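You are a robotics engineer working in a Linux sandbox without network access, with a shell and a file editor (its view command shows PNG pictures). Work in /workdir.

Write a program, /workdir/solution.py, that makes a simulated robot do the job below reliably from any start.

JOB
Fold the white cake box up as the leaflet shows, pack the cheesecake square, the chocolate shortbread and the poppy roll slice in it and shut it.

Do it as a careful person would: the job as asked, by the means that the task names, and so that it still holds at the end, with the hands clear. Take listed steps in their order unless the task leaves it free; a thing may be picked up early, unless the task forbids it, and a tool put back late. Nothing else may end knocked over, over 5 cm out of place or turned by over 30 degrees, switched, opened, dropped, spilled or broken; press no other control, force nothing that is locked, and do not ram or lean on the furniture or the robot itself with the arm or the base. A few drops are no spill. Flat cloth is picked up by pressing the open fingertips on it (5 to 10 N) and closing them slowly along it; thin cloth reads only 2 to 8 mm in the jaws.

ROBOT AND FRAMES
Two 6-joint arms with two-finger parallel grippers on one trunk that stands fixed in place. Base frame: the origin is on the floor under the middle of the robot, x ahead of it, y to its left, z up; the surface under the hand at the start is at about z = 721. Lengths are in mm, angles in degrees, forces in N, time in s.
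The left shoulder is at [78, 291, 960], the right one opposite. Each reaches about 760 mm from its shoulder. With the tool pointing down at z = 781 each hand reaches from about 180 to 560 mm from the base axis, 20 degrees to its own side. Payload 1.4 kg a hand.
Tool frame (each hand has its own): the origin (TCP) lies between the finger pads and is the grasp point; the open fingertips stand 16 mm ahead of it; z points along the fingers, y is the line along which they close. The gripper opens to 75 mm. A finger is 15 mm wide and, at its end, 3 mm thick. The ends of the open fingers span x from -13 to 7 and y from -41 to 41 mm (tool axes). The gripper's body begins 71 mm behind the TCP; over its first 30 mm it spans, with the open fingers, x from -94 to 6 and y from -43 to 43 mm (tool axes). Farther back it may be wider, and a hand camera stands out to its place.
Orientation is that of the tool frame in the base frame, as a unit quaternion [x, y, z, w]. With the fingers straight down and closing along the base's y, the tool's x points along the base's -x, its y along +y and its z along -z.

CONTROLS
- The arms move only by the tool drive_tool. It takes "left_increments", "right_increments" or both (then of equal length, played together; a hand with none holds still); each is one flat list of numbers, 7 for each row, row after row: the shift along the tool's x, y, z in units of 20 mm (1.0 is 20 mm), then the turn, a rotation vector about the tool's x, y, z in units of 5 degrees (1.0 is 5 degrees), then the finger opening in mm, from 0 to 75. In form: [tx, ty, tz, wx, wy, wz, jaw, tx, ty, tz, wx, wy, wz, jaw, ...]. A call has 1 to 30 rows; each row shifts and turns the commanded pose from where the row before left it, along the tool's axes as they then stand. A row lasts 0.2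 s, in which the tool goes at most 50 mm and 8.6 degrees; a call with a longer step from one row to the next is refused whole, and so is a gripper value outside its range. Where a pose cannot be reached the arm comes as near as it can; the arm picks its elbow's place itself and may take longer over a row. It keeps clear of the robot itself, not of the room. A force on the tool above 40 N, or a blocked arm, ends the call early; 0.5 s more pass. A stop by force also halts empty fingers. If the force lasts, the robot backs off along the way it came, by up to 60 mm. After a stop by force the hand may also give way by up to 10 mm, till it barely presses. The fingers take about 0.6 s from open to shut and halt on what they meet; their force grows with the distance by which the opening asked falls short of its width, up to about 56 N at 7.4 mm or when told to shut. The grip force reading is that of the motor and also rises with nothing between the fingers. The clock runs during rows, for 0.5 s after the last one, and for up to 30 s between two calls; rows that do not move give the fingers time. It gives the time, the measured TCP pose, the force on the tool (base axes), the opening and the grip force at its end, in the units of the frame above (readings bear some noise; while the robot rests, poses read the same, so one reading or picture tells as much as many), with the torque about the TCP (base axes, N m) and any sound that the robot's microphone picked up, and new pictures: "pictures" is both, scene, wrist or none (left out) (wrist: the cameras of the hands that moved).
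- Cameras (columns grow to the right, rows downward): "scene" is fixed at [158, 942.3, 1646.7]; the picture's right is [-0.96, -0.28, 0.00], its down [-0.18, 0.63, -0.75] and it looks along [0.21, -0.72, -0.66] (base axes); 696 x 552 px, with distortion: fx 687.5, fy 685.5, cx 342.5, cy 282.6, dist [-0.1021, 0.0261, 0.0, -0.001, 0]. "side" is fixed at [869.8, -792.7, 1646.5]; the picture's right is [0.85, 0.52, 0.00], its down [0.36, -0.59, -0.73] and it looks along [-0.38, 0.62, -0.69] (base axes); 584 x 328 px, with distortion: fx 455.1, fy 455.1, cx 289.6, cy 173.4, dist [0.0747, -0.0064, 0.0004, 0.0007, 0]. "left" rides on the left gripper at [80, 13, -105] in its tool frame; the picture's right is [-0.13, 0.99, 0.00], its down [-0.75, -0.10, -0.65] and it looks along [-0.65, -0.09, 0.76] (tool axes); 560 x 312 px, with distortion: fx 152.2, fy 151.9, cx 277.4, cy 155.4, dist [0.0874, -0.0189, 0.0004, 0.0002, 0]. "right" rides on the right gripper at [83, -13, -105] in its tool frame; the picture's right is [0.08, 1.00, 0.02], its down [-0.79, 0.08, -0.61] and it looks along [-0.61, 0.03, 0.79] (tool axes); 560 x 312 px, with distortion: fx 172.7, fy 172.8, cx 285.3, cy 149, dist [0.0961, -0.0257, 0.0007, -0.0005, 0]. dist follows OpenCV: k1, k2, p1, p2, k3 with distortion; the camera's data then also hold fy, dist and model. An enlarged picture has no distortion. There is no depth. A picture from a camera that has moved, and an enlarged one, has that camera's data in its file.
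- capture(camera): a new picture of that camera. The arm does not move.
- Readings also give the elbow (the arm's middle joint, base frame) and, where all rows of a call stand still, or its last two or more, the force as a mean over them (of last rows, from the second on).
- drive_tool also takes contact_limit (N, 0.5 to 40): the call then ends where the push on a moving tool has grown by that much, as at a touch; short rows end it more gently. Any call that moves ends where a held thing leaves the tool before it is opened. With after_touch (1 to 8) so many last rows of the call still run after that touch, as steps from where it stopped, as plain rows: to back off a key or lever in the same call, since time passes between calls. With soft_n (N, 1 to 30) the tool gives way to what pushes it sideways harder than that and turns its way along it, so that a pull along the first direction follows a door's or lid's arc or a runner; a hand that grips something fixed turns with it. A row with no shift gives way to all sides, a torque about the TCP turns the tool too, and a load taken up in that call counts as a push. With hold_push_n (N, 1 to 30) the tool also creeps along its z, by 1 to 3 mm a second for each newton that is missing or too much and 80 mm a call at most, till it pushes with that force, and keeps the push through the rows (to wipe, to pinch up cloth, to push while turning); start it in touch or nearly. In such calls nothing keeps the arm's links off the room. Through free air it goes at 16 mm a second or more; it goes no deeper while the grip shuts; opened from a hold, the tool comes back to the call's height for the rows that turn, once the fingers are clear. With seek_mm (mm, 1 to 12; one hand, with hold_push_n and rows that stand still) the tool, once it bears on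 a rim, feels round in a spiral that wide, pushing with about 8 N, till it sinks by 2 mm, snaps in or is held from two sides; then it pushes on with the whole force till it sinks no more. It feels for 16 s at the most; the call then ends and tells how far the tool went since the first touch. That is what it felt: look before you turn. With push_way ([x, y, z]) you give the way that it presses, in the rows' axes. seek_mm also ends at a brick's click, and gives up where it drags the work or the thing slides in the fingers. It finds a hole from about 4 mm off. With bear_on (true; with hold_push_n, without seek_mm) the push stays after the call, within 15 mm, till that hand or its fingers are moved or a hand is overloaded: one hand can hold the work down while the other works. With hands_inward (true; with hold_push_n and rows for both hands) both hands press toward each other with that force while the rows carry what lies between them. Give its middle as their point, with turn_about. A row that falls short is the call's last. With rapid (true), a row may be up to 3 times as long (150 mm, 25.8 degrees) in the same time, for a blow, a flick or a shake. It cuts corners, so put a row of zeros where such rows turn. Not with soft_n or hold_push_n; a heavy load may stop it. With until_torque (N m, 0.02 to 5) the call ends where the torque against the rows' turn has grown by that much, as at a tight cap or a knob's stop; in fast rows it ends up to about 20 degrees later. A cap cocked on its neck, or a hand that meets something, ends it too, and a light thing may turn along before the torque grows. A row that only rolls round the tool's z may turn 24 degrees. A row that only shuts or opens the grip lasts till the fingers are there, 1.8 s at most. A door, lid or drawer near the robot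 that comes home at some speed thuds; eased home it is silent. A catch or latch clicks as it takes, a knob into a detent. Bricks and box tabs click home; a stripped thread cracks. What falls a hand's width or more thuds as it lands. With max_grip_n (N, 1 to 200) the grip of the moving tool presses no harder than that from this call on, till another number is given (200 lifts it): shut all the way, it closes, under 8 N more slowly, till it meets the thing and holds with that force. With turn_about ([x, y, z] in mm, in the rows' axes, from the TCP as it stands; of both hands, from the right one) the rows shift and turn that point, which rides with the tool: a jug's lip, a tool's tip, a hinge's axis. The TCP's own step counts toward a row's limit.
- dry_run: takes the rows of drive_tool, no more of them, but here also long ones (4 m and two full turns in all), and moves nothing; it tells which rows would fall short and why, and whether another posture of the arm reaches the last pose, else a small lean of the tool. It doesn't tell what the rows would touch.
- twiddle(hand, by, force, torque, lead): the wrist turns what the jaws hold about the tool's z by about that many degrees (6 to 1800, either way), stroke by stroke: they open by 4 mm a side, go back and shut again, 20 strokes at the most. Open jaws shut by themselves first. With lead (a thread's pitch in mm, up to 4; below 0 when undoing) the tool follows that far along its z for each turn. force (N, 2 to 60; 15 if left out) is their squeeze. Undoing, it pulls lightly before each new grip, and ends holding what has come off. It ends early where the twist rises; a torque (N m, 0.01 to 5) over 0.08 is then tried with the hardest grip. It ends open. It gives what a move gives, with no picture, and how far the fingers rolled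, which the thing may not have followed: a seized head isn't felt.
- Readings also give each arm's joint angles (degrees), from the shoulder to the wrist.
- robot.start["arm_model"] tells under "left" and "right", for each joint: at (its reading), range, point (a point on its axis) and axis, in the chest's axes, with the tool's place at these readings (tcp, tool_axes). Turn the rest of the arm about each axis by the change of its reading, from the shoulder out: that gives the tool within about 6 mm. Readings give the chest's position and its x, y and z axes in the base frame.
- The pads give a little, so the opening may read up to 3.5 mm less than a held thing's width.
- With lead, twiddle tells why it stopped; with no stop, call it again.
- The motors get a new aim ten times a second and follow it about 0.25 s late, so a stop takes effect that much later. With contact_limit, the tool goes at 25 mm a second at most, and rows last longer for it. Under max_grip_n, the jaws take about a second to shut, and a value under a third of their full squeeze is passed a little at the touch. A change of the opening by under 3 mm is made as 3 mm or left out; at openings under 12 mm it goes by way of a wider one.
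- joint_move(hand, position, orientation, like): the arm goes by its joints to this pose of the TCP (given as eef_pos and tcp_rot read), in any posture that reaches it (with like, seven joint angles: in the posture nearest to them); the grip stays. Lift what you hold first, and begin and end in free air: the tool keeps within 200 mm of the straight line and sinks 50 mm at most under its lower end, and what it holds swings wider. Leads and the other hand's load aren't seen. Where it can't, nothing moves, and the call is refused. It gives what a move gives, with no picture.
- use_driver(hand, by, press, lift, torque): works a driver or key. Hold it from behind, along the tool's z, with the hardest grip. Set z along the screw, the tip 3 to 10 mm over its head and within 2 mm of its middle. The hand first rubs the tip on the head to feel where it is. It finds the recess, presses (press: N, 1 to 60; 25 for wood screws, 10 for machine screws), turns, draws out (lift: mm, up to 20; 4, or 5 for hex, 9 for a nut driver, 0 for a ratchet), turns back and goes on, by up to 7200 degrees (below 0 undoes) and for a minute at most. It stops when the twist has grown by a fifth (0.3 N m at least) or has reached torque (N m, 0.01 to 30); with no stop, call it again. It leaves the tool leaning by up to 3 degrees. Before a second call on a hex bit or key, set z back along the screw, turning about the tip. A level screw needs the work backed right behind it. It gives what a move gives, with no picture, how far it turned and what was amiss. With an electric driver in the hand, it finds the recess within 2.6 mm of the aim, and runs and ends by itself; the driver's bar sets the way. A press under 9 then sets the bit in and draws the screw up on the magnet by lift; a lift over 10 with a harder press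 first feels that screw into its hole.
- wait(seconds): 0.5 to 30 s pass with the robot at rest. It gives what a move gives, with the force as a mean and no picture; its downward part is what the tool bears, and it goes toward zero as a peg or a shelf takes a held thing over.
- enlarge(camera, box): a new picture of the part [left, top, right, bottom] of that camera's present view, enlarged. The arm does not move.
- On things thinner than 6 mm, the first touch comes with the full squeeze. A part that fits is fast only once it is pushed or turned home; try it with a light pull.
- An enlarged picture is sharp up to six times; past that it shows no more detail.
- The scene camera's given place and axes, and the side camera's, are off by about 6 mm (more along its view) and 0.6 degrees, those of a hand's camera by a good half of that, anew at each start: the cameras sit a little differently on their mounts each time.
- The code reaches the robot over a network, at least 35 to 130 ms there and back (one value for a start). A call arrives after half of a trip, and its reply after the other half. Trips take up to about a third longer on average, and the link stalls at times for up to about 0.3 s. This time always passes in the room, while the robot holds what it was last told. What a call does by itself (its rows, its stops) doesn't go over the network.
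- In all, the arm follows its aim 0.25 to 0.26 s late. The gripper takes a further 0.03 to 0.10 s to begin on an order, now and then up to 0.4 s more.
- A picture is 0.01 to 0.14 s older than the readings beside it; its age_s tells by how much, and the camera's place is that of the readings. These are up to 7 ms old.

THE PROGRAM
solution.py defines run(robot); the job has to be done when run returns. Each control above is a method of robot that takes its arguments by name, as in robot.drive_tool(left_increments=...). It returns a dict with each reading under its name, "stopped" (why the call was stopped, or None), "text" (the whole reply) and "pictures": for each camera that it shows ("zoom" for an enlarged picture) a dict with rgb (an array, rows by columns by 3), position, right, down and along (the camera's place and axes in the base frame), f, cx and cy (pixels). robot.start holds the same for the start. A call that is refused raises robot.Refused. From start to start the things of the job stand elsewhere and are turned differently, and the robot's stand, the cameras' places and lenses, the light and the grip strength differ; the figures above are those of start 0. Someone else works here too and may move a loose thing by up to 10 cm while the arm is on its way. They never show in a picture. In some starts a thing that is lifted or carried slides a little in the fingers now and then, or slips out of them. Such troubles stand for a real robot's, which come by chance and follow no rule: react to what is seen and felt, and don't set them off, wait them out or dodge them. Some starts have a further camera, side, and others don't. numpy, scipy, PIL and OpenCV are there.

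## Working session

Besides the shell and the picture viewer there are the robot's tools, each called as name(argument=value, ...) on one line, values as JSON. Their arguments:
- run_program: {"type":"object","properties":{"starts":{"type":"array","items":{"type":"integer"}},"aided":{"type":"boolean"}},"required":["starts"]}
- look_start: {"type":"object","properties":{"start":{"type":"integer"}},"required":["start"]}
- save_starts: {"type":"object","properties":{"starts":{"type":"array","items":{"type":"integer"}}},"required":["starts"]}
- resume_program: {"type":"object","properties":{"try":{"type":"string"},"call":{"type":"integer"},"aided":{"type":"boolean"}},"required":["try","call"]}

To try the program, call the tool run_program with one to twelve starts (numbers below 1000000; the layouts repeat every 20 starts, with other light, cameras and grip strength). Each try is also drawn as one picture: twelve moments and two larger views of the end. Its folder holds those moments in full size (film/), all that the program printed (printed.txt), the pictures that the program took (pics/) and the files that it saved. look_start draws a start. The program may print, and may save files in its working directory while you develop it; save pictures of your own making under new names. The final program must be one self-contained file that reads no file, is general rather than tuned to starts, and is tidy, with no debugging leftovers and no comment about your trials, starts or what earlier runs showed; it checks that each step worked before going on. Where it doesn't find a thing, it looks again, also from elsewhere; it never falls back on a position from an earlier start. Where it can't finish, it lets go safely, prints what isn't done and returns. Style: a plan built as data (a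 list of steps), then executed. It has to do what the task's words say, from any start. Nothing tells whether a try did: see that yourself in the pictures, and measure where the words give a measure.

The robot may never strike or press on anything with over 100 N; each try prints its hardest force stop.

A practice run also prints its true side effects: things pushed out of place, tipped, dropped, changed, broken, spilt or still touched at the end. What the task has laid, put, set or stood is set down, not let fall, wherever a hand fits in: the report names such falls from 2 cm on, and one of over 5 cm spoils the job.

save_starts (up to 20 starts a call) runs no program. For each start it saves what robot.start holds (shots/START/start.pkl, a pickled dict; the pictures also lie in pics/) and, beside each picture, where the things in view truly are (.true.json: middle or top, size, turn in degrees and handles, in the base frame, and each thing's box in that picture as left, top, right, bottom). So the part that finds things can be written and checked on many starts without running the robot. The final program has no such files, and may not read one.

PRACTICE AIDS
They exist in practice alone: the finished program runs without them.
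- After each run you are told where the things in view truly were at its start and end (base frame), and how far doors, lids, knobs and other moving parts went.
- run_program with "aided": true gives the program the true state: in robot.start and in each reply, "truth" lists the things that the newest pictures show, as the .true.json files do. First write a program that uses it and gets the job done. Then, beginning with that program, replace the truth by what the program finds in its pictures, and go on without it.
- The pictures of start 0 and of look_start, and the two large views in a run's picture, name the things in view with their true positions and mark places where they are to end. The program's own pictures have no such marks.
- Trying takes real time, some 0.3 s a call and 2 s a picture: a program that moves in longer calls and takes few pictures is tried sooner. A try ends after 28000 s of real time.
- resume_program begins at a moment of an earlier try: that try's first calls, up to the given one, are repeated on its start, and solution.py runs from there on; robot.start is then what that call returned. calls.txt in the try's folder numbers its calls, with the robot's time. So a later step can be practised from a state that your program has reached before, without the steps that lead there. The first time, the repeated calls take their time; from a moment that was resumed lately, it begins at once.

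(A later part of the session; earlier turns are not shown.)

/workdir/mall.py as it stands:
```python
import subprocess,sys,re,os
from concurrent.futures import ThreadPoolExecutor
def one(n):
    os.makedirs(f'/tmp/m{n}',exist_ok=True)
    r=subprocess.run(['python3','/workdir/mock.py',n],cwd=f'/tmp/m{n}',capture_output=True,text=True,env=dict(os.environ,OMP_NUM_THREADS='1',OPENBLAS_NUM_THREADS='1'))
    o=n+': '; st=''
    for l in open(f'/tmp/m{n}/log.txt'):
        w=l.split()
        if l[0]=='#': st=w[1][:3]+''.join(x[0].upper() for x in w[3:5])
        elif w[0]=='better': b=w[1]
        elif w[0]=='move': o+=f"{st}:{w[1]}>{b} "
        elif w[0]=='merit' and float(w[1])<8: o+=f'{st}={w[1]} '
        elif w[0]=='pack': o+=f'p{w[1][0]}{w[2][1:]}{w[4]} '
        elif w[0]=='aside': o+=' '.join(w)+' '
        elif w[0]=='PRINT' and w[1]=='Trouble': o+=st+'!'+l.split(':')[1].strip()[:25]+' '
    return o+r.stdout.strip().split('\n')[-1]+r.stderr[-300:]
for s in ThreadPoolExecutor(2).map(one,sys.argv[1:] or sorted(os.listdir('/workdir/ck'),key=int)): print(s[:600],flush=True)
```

```bash
cd /workdir && cat mk mkfinal && wc -l src/*
```

```text
#!/usr/bin/env python3
"""mk 'CFG dict' [run call]"""
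import sys,glob,pickle,base64
s=''.join(open(f).read() for f in sorted(glob.glob('/workdir/src/*.py'))+['/workdir/exp/dbg.py','/workdir/exp/h1.py'])
ck=None
if len(sys.argv)>2: ck=base64.b64encode(pickle.load(open(glob.glob(f'/workdir/runs/{sys.argv[2]}*/d.pkl')[0],'rb'))['cks'][int(sys.argv[3])]).decode()
import os
if os.environ.get("X"): s+=open(f"/workdir/exp/{os.environ[chr(88)]}.py").read()
s+=f"CFG=dict({sys.argv[1] if len(sys.argv)>1 else ''})\nCK={ck!r}\n"; compile(s,'solution.py','exec'); open('/workdir/solution.py','w').write(s)
#!/usr/bin/env python3
"""Builds the final solution.py: src without the note()/trace() lines."""
import glob,re
s=''.join(open(f).read() for f in sorted(glob.glob('/workdir/src/*.py')))
s=re.sub(r'(?m)^ +(note|trace)\(.*\)\n','',s)
s=re.sub(r'\n{4,}','\n\n\n',s)
assert not re.search(r'(?<![.\w])(note|trace|xyw)\(',s)
compile(s,'solution.py','exec'); open('/workdir/solution.py','w').write(s); print(len(s.splitlines()),'lines')
   126 src/10_geom.py
   186 src/20_arm.py
   147 src/30_box.py
    48 src/35_room.py
   216 src/40_rig.py
   127 src/50_view.py
   151 src/52_eyes.py
   153 src/54_room.py
   183 src/56_look.py
   245 src/58_hands.py
   356 src/60_fold.py
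   202 src/65_pack.py
    85 src/70_plan.py
  2225 total
```

```bash
cd /workdir && cp -r src old/src_070 && ./mk 'calls=1500' && timeout 560 python3 mall.py 2>&1 | sed 's/[a-z]*[A-Z][A-Z]*:[0-9.]*>[0-9.]* /m/g' | cut -c1-200
```

```text
0: pl48,36 pl24,12 pr16,16 calls 356 sim 755 cpu 11
1: mpl32,32 pr28,24 pr24,24 calls 367 sim 794 cpu 12
2: mmmmmmpl8,8 pl32,8 pl4,4 mcalls 405 sim 853 cpu 25
3: mmmpl28,28 pr12,12 pr28,28 calls 384 sim 834 cpu 16
4: aside poppy roll slice right [ 540. -420. 727.] mmpl42,36 pr24,24 pr24,24 calls 390 sim 824 cpu 15
5: mmmmmmmpl44,36 pl36,8 pr50,40 mcalls 420 sim 911 cpu 22
6: mpl20,20 pl24,24 pr24,24 calls 366 sim 781 cpu 11
7: mmpr16,16 pl24,24 pl32,32 mcalls 378 sim 823 cpu 14
8: mpl40,36 pr12,12 pl46,40 calls 368 sim 799 cpu 12
9: mmmmmmmmpr48,28 mpr36,12 pl40,40 mcalls 437 sim 941 cpu 46
10: mmmmmpl48,24 mpl46,12 pr20,20 calls 405 sim 861 cpu 18
11: mmmmpl48,36 mpl48,28 pr24,24 mcalls 399 sim 834 cpu 19
12: mmpl36,36 pl28,28 pr28,28 calls 369 sim 784 cpu 12
13: mmmmmmpr24,24 pr32,8 pl48,40 calls 404 sim 860 cpu 19
14: mmmmmmmpr12,12 pr8,8 pl28,28 calls 414 sim 880 cpu 19
15: mmmpr24,24 pl16,16 pl40,40 mcalls 386 sim 825 cpu 17
16: mpl20,20 pl24,12 pl32,32 calls 361 sim 785 cpu 12
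17: mmmmpl46,36 pl32,12 pr32,32 mcalls 397 sim 856 cpu 18
18: mmmpl36,36 pl20,16 pr24,24 calls 377 sim 787 cpu 13
19: mmmpl24,24 pr36,20 pr28,28 calls 376 sim 812 cpu 13
```

```bash
cd /workdir && ./mkfinal && awk 'length>140' solution.py | wc -l && awk '{print length}' solution.py | sort -n | tail -3 && sed -n 1,520p solution.py
```

```text
2213 lines
0
133
134
134
"""Fold a cake box from its flat blank, pack three pastries in it and shut it.

make_plan() lists the steps in the leaflet's order and run() carries them out. Where things lie and
how far each crease is folded is taken from the cameras after every step; a step that has not
worked is done again. Lengths are in millimetres, angles in degrees and forces in newtons.
"""
import re
from collections import namedtuple
from contextlib import suppress
from copy import copy
from functools import partial
from itertools import combinations, product

import cv2
import numpy as np
from scipy.ndimage import distance_transform_edt, map_coordinates
from scipy.spatial import cKDTree
from scipy.spatial.distance import cdist
from scipy.spatial.transform import Rotation

HANDS = ("left", "right")
X, Y, Z = np.eye(3)


# ---------------------------------------------------------------- geometry

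def vec(*a):
    return np.array(a, float)


def unit(v):
    v = np.asarray(v, float)
    return v / (np.linalg.norm(v) or 1.)


def skew(a):
    return np.array([[0, -a[2], a[1]], [a[2], 0, -a[0]], [-a[1], a[0], 0]])


def rot(axis, deg):
    k, t = skew(unit(axis)), np.radians(deg)
    return np.eye(3) + np.sin(t) * k + (1 - np.cos(t)) * k @ k


def spin(axis, angles):
    """Rotation matrices about one unit axis for an array of angles in radians."""
    k, t = skew(axis), np.asarray(angles)[..., None, None]
    return np.eye(3) + np.sin(t) * k + (1 - np.cos(t)) * (k @ k)


def rotvec(R):
    w = vec(R[2, 1] - R[1, 2], R[0, 2] - R[2, 0], R[1, 0] - R[0, 1]) / 2
    s, c = np.linalg.norm(w), (np.trace(R) - 1) / 2
    if c < -0.99:
        return Rotation.from_matrix(R).as_rotvec()
    return w if s < 1e-9 else w * np.arctan2(s, c) / s


def turn(w):
    """Rotation matrix of a rotation vector in radians."""
    size = np.linalg.norm(w)
    return np.eye(3) if size < 1e-12 else rot(w, np.degrees(size))


def pose(p, R=np.eye(3)):
    T = np.eye(4)
    T[:3, :3], T[:3, 3] = R, p
    return T


def inv(T):
    return pose(-T[:3, :3].T @ T[:3, 3], T[:3, :3].T)


def apply(T, p):
    return np.asarray(p, float) @ T[:3, :3].T + T[:3, 3]


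def about(point, R):
    return pose(point - R @ point, R)


def twist(x, centre):
    """Shift x[:3] (mm) and turn x[3:] (degrees) about a centre."""
    return pose(x[:3]) @ about(centre, turn(np.radians(x[3:])))


def blend(A, B, s):
    w = rotvec(B[:3, :3] @ A[:3, :3].T)
    return pose(A[:3, 3] + s * (B[:3, 3] - A[:3, 3]), turn(s * w) @ A[:3, :3])


def apart(A, B):
    """Distance (mm) and angle (degrees) between two poses."""
    return (np.linalg.norm(A[:3, 3] - B[:3, 3]),
            np.degrees(np.linalg.norm(rotvec(B[:3, :3] @ A[:3, :3].T))))


def sind(deg):
    return np.sin(np.radians(deg))


def cosd(deg):
    return np.cos(np.radians(deg))


def heading(v):
    return np.degrees(np.arctan2(v[1], v[0]))


def wrap(deg, period=360):
    return (deg + period / 2) % period - period / 2


def by_merit(entry):
    return entry[0]


class Failure(Exception):
    """A step that cannot be carried out."""


class Crowded(Failure):
    """A step for which there is no room."""


# ---------------------------------------------------------------- arms

TIP = vec(0, 0, 16)                                 # middle of the shut fingertips
JOINTS = [0, 1, 3, 4, 5, 6]                         # the readings hold one dummy joint
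SQUARE = np.radians([0, 0, 90, 0, 90, 0])           # upper arm upright, the rest level
STIFFNESS = vec(80, 80, 80, 10, 10, 10)             # N m / rad
STICTION = np.radians([.29, .66, .48, .46, .53, .44])
BACKLASH = np.radians(.18)
LINK_MASS = vec(0, 1.3, .9, .46, .35, .6)
FREE = np.zeros(6)                                  # no push

# Balls (x, y, z, radius) that fill the gripper with its camera, and one finger.
HAND_BALLS = np.array([(x, y, -80, 19) for x in (-5, -42, -79) for y in (-33, 0, 33)] + [
    (-44, 0, -110, 36), (-44, 0, -140, 34), (-44, 0, -170, 38),
    (25, 0, -92, 16), (55, 0, -104, 18), (89, -11, -116, 22), (89, 11, -116, 22)], float)
FINGER_BALLS = np.array([(0, 1, 9, 7), (-3, 2, -2, 9), (-18, 2, -8, 8), (-4, 4, -20, 10),
                         (-31, 4, -22, 10), (-45, 6, -36, 9), (-8, 8, -48, 14), (-36, 8, -50, 14),
                         (-59, 8, -48, 12), (-76, 8, -54, 11)], float)
FINGERS, UPPER_ARM = 2 * len(FINGER_BALLS), 4       # how many of an arm's balls, the first and the last

Way = namedtuple("Way", "pose jaw push", defaults=[FREE])


def downward(azimuth, pitch=0.):
    """Fingers down, tool x toward an azimuth, the tips swung that way by a pitch."""
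    return rot(Z, azimuth) @ rot(X, 180) @ rot(Y, pitch)


def placed(point, R, at=TIP):
    """The tool pose that has a point of the tool at a point in space."""
    return pose(np.asarray(point, float) - R @ np.asarray(at, float), R)


def wrench(T, *pushes):
    """Force and moment about the fingertips of (tool point, force) pairs."""
    return sum(np.r_[f, np.cross(T[:3, :3] @ (np.asarray(p) - TIP), f)] for p, f in pushes)


def hand_balls(T, jaw):
    """Centres and radii of balls that fill the fingers and the hand; T may be a stack."""
    finger = FINGER_BALLS + [0, jaw / 2, 0, 0]
    balls = np.r_[finger, finger * [1, -1, 1, 1], HAND_BALLS]
    return balls[:, :3] @ np.swapaxes(T[..., :3, :3], -1, -2) + T[..., None, :3, 3], balls[:, 3]


class Arm:
    """Kinematics of one arm, with the errors between its readings and the truth."""

    # joint offsets (deg), camera shift (mm) and turn (deg), sag of joints 2 to 5 (deg / N m)
    PRIOR = np.r_[0, -.8, np.zeros(10), .09, .04, .3, -.4]
    SPREAD = np.r_[1.2, 1, 1, 2.5, 2, 3, 4, 3, 4, .4, .4, .4, .05, .05, .25, .5]

    def __init__(self, start, name):
        model = start["arm_model"][name]
        self.name = name
        self.side = 1 if name == "left" else -1
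        self.low, self.high = np.radians(np.array(model["range"])[JOINTS]).T
        self.q = np.radians(np.array(model["at"])[JOINTS])
        T, p = pose(start["chest position"]), []
        for i, angle in zip(JOINTS, np.degrees(SQUARE - self.q)):
            p.append(apply(T, model["point"][i]))
            T = T @ about(np.array(model["point"][i]), rot(model["axis"][i], angle))
        wrist = vec(p[4][0], p[5][1], p[5][2])
        self.foot = vec(p[0][0], p[0][1], p[1][2])
        self.bones = np.diff([self.foot, p[1], p[2], p[3], wrist, apply(T, model["tcp"])], axis=0)
        self.bones[:, 1] = 0
        self.errors = self.PRIOR.copy()
        self.way = np.zeros(6)
        self.read(start)
        self.jaw = min(self.width, 75.)
        self.restart(self.reading)

    def restart(self, command):
        """Take a pose as the one that the motors are aiming at."""
        self.command = command
        self.q_goal = self.ik(command)[0]
        self.trim, self.lead = np.zeros((2, 6))
        self.push = FREE

    def read(self, reply):
        self.reading = pose(reply[self.name + "_eef_pos"],
                            Rotation.from_quat(reply[self.name + "_tcp_rot"]).as_matrix())
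        q = np.radians(np.array(reply[self.name + "_joint angles"])[JOINTS])
        T, J = self.jacobian(q)
        q = q + np.linalg.pinv(J[:3]) @ (self.reading[:3, 3] - T[:3, 3])
        self.way = np.clip(self.way + (q - self.q) / BACKLASH, -1, 1)
        self.q = q
        self.width = reply[self.name + "_width"]
        self.grip = reply[self.name + "_grasp_force"]

    def links(self, q):
        """Tool pose, and a point and the axis of each joint; q may be a stack."""
        d = np.moveaxis(q - SQUARE, -1, 0)
        axes = (-self.side * Z, Y, Y, Y, self.side * Z, -self.side * X)
        bones = (*self.bones[:4], np.zeros(3), self.bones[4])
        R, p = np.eye(3), np.broadcast_to(self.foot, q.shape[:-1] + (3,))
        points, lines = [], []
        for axis, bone, angle in zip(axes, bones, d):
            R = R @ spin(axis, angle)
            points.append(p)
            lines.append(R @ axis)
            p = p + R @ bone
        T = np.zeros(q.shape[:-1] + (4, 4))
        T[..., :3, :3], T[..., :3, 3], T[..., 3, 3] = R @ spin(Y, np.pi / 2), p, 1
        return T, np.stack(points, -2), np.stack(lines, -2)

    def fk(self, q):
        return self.links(q)[0]

    def ik(self, T):
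        """Joint angles for a pose or a stack of them, and the degrees left to a limit."""
        T = np.asarray(T)
        R = T[..., :3, :3] @ spin(Y, -np.pi / 2)
        w = T[..., :3, 3] - R @ self.bones[4] - self.foot
        swing = np.arctan2(w[..., 1], w[..., 0])
        M = spin(Z, -swing) @ R
        dip = (np.arctan2(-M[..., 2, 0], M[..., 0, 0]) + np.pi / 2) % (2 * np.pi) - np.pi / 2
        shoulder, upper, fore, neck = self.bones[:4, 0] - 1j * self.bones[:4, 2]
        span = np.hypot(w[..., 0], w[..., 1]) - 1j * w[..., 2] - shoulder - neck * np.exp(1j * dip)
        cosine = (abs(span) ** 2 - abs(upper) ** 2 - abs(fore) ** 2) / abs(2 * upper * fore)
        elbow = np.arccos(np.clip(cosine, -1, .99)) - np.angle(fore / upper)
        lift = np.angle(span / (upper + fore * np.exp(1j * elbow)))
        q = SQUARE + np.stack([-self.side * swing, lift, elbow, dip - lift - elbow,
                               self.side * np.arcsin(np.clip(M[..., 1, 0], -1, 1)),
                               self.side * np.arctan2(M[..., 1, 2], M[..., 1, 1])], -1)
        spare = np.degrees(np.minimum(q - self.low, self.high - q)).min(-1)
        return q, np.minimum(spare, (abs(upper) + abs(fore) - abs(span)) / 2.5)

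    def spare(self, poses):
        return self.ik(poses)[1].min()

    def jacobian(self, q, at=np.zeros(3)):
        T, points, axes = self.links(q)
        return T, np.r_[np.cross(axes, apply(T, at) - points).T, axes.T]

    def weight(self, q):
        """Torque of gravity at each joint."""
        T, p, axes = self.links(q)
        centres = np.array([p[0], *(p[1:4] + p[2:5]) / 2, *apply(T, [[-44, 0, -131], [-40, 0, -90]])])
        mass = np.cumsum(LINK_MASS[::-1])[::-1]
        lever = np.cumsum((LINK_MASS[:, None] * centres)[::-1], 0)[::-1] - mass[:, None] * p
        return 9.81e-3 * (lever[:, 0] * axes[:, 1] - lever[:, 1] * axes[:, 0])

    def bend(self, q, way=0., errors=None, push=FREE):
        """True joint angles less the read ones."""
        errors = self.errors if errors is None else errors
        load = self.weight(q)
        sag = np.r_[0, errors[12:16], 0] * load
        if push.any():
            torque = self.jacobian(q, TIP)[1].T @ push / 1000
            load, sag = load - torque, sag - vec(.04, .04, .04, .2, .2, .2) * torque
        return np.radians(errors[:6] + sag) + BACKLASH * np.clip(load / .05 - way, -1, 1)

    @property
    def pose(self):
        """Where the tool truly is."""
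        return self.fk(self.q + self.bend(self.q, self.way, push=self.push))

    @property
    def goal(self):
        """Where the tool was last sent."""
        return self.fk(self.q_goal + self.bend(self.q_goal, push=self.push))

    def balls(self, q, jaw):
        """Centres and radii of balls that fill fingers, hand and arm; q may be a stack."""
        T, p, axes = self.links(q)
        centres, radii = hand_balls(T, jaw)
        shoulder, elbow, neck, wrist = (p[..., i:i + 1, :] for i in (1, 2, 3, 4))
        crook = elbow + .24 * np.cross(neck - elbow, axes[..., 2:3, :])
        s = np.linspace(0, 1, 6)[:, None]
        return (np.concatenate([centres, wrist + 48 * self.side * axes[..., 4:5, :],
                                crook + s * (neck - crook), elbow + s[:UPPER_ARM] * (shoulder - elbow)], -2),
                np.r_[radii, 38, [40] * 6, [45] * UPPER_ARM])

    def aim(self, way):
        """The commanded pose that takes the hand to a true pose, where it gives a push."""
        q = np.clip(self.ik(way.pose)[0], self.low, self.high)
        q = q - self.bend(q - self.bend(q), push=way.push)
        self.lead = np.clip(self.lead + (q - self.q_goal) / np.radians(.15), -1, 1)
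        self.q_goal, self.push, self.jaw = q, way.push, float(np.clip(way.jaw, 0, 75))
        give = self.jacobian(q, TIP)[1].T @ way.push / 1000 / STIFFNESS
        aim = np.clip(q + give + self.trim + .85 * STICTION * self.lead,
                      self.low + [.03, .03, .33, .03, .03, .03], self.high - .03)
        return self.fk(aim)


# ---------------------------------------------------------------- the box

Panel = namedtuple("Panel", "parent hinge axis outline")
Edges = namedtuple("Edges", "panel point out cut")
CARD = 1.6                                          # thickness
WALL = 52.                                          # height of the walls
ENDS = {1: "far", -1: "near"}


def cut_blank():
    """The blank in its own frame: x across, y toward the front wall, z out of the base."""
    def both(*half):
        return [*half, *((-x, y) for x, y in half[::-1])]

    parts = {
        "base": (None, (0, 0), X, both((86, -89.6), (86, 89.6))),
        "front wall": ("base", (0, 89.6), X, both((86.8, 89.6), (86.8, 141.7))),
        "wall top": ("front wall", (0, 141.7), X, both((83.7, 141.7), (83.7, 146.4))),
        "inner wall": ("wall top", (0, 146.4), X, both(
            (83.6, 146.4), (80.8, 196.6), (66, 196.6), (64, 198.6), (31.5, 198.6), (29.5, 196.6))),
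        "back wall": ("base", (0, -89.6), -X, both((86, -141.6), (86, -89.6))),
        "lid": ("back wall", (0, -141.6), -X, both((82.7, -313.6), (82.7, -141.6))),
        "flap": ("lid", (0, -313.6), -X, both((66.7, -358.6), (78.5, -313.6)))}
    for g, end in ENDS.items():
        def mirrored(*points):
            return [(g * x, y) for x, y in points][::g]

        parts[end + " side"] = ("base", (86 * g, 0), -g * Y, mirrored(
            (86, -87.1), (138, -87.1), (138, 87.2), (86, 87.2)))
        parts[end + " front ear"] = (end + " side", (112 * g, 87.2), X, mirrored(
            (88, 87.2), (136.5, 87.2), (136.5, 127), (126.7, 146.6), (88, 146.6)))
        parts[end + " back ear"] = (end + " side", (112 * g, -87.1), -X, mirrored(
            (88, -144), (126.7, -144), (136.5, -124.4), (136.5, -87.1), (88, -87.1)))
        parts[end + " wing"] = ("lid", (82.6 * g, -228), -g * Y, mirrored(
            (82.6, -309), (127.5, -292), (127.5, -196), (119, -178), (110, -164.5),
            (100.5, -154.5), (91.5, -148.5), (82.6, -146.8)))
    return {name: Panel(parent, vec(*hinge, 0), axis, np.array([(*p, 0) for p in outline], float))
            for name, (parent, hinge, axis, outline) in parts.items()}


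def fill(outline, step):
    """Points spread over a flat outline and along its rim."""
    shape = np.float32(outline[:, :2])
    low, high = shape.min(0), shape.max(0)
    grid = product(*(np.arange(a + step / 2, b, step) for a, b in zip(low, high)))
    inner = [(x, y, 0) for x, y in grid if cv2.pointPolygonTest(shape, (float(x), float(y)), False) > 0]
    rim = [np.linspace(a, b, int(np.linalg.norm(b - a) / step) + 1, endpoint=False)
           for a, b in zip(outline, np.roll(outline, -1, 0))]
    return np.vstack(rim + inner)


def panel_at(points):
    """The number of the panel at some points of the flat blank, or -1."""
    cell = np.clip(np.rint(2 * (points[..., :2] + 400)), 0, len(CHART) - 1).astype(int)
    return CHART[cell[..., 1], cell[..., 0]]


def chart_blank():
    chart = np.full((1600, 1600), -1, np.int16)
    for k, panel in enumerate(PANELS.values()):
        cv2.fillPoly(chart, [np.int32(np.rint(2 * (panel.outline[:, :2] + 400)))], k)
    return chart


def trace_edges(step=5.):
    """Points on the cut edges and creases: panel, place, outward direction, whether cut."""
    found = []
    for k, panel in enumerate(PANELS.values()):
        for a, b in zip(panel.outline, np.roll(panel.outline, -1, 0)):
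            out, n = np.cross(unit(b - a), Z), int(np.linalg.norm(b - a) / step)
            for p in a + (np.arange(n)[:, None] + .5) / max(n, 1) * (b - a):
                beside = NAMES[panel_at(p + .7 * out)] if panel_at(p + .7 * out) >= 0 else ""
                if not beside or PANELS[beside].parent != NAMES[k]:
                    found.append((k, p, out, beside != panel.parent))
    return Edges(*map(np.array, zip(*found)))


def family(name):
    """A panel and all that hang on it."""
    return [name] + [n for child, panel in PANELS.items() if panel.parent == name for n in family(child)]


def width_of(name):
    """Distance from a panel's crease to its free edge."""
    panel = PANELS[name]
    return ((panel.outline - panel.hinge) @ np.cross(Z, panel.axis)).max()


PANELS = cut_blank()
NAMES = list(PANELS)
CHART = chart_blank()
EDGES = trace_edges()
SPECKS = {name: fill(panel.outline, 12) for name, panel in PANELS.items()}


class Box:
    """Where the box is and how far each crease is folded (degrees)."""

    def __init__(self, T, folds=None):
        self.T = T
        self.folds = dict.fromkeys(PANELS, 0.) if folds is None else dict(folds)
        self.frames = {"base": T}

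    def folded(self, folds):
        return Box(self.T, {**self.folds, **folds})

    def legs(self, *stops):
        """For each of some sets of folds, the shapes on the way to it, ten degrees apart."""
        legs, box = [], self
        for folds in stops:
            n = 1 + int(max(abs(angle - box.folds[name]) for name, angle in folds.items()) / 10)
            legs.append([box.folded({name: box.folds[name] + k / n * (angle - box.folds[name])
                                     for name, angle in folds.items()}) for k in range(n + 1)])
            box = legs[-1][-1]
        return legs

    def moved(self, T):
        return Box(T, self.folds)

    def frame(self, name):
        """What takes a panel from the flat blank to its place in the room."""
        if name not in self.frames:
            panel = PANELS[name]
            self.frames[name] = self.frame(panel.parent) @ about(panel.hinge, rot(panel.axis, self.folds[name]))
        return self.frames[name]

    def at(self, name, x, y, z=0.):
        return apply(self.frame(name), [x, y, z])

    def cloud(self, names=NAMES):
        return np.vstack([apply(self.frame(name), SPECKS[name]) for name in names])

    def sight(self, eye, points):
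        """How far each point lies behind each panel as seen from an eye; nan beside the panel."""
        frames = np.array([inv(self.frame(name)) for name in PANELS])
        a = (frames[:, :3, :3] @ eye + frames[:, :3, 3])[:, None]
        rays = (points - eye) @ np.swapaxes(frames[:, :3, :3], 1, 2)
        t = -a[..., 2] / (rays[..., 2] + 1e-9)
        hit = (t > 0) & (panel_at(a + t[..., None] * rays) == np.arange(len(frames))[:, None])
        return np.where(hit, (1 - t) * np.linalg.norm(points - eye, axis=1), np.nan)

    def hides(self, eye, points):
        return (self.sight(eye, points) > 0).any(0)


FLAT = Box(np.eye(4))
LATCHED = dict.fromkeys([*family("front wall"), "far side", "far front ear", "near side", "near front ear"], 90)


# ---------------------------------------------------------------- the room

CELL = 4.                                           # millimetres to a cell of the table's map
GROUND = np.stack(np.meshgrid(np.arange(0, 860, CELL), np.arange(-700, 760, CELL), [0.], indexing="ij"), -1)[:, :, 0]
LEVELS = np.arange(0, 400, 8.)
SHELF = vec(-200, -440, 795), vec(168, 440, 925)    # what the arms must leave to the robot's body
CHEST = 112.                                        # how far ahead the hands must stay at any height


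def cells(points):
    """The map's indices under some points."""
    index = np.clip(np.rint((points - GROUND[0, 0])[..., :2] / CELL), 0, np.array(GROUND.shape[:2]) - 1)
    return tuple(np.moveaxis(index.astype(int), -1, 0))


def disc(radius):
    return cv2.getStructuringElement(cv2.MORPH_ELLIPSE, (2 * int(radius) + 1,) * 2)


def around(point):
    """Each cell's distance from a point."""
    return np.linalg.norm((GROUND - point)[..., :2], axis=-1)


def from_shelf(points):
    return np.linalg.norm(points - np.clip(points, *SHELF), axis=-1)


def from_body(arm, q, jaw):
    """An arm's distance from the robot's body as the robot reckons it, by its readings; q may be a stack."""
    p, r = arm.balls(q - np.radians(arm.errors[:6]), jaw)
    hand = FINGERS + len(HAND_BALLS)
    return np.minimum((from_shelf(p) - r)[..., :-UPPER_ARM].min(-1), (p[..., 0] - r - CHEST)[..., :hand].min(-1))


class Room:
    """The table's height, each cell's distance from its near edge, and what stands on it."""

    def __init__(self, table, depth=GROUND[..., 0], heights=None):
        self.table, self.depth = table, depth
        self.distances = np.full((1, 1, 1), 99.) if heights is None else distance_transform_edt(
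            LEVELS >= heights[..., None], (CELL, CELL, LEVELS[1]))

    def from_things(self, points):
        index = (points - GROUND[0, 0] - self.table * Z) / (CELL, CELL, LEVELS[1])
        return map_coordinates(self.distances, np.moveaxis(index, -1, 0), order=1, mode="nearest")
# ---------------------------------------------------------------- moving

ARM_GAP = 18.                                       # least room between the two arms


def gap(a, b):
    """Least distance between two sets of balls."""
    (p, r), (q, s) = a, b
    p, q = p.reshape(-1, 3), q.reshape(-1, 3)
    return (cdist(p, q) - np.resize(r, len(p))[:, None] - np.resize(s, len(q))).min()


def raised(T, height):
```

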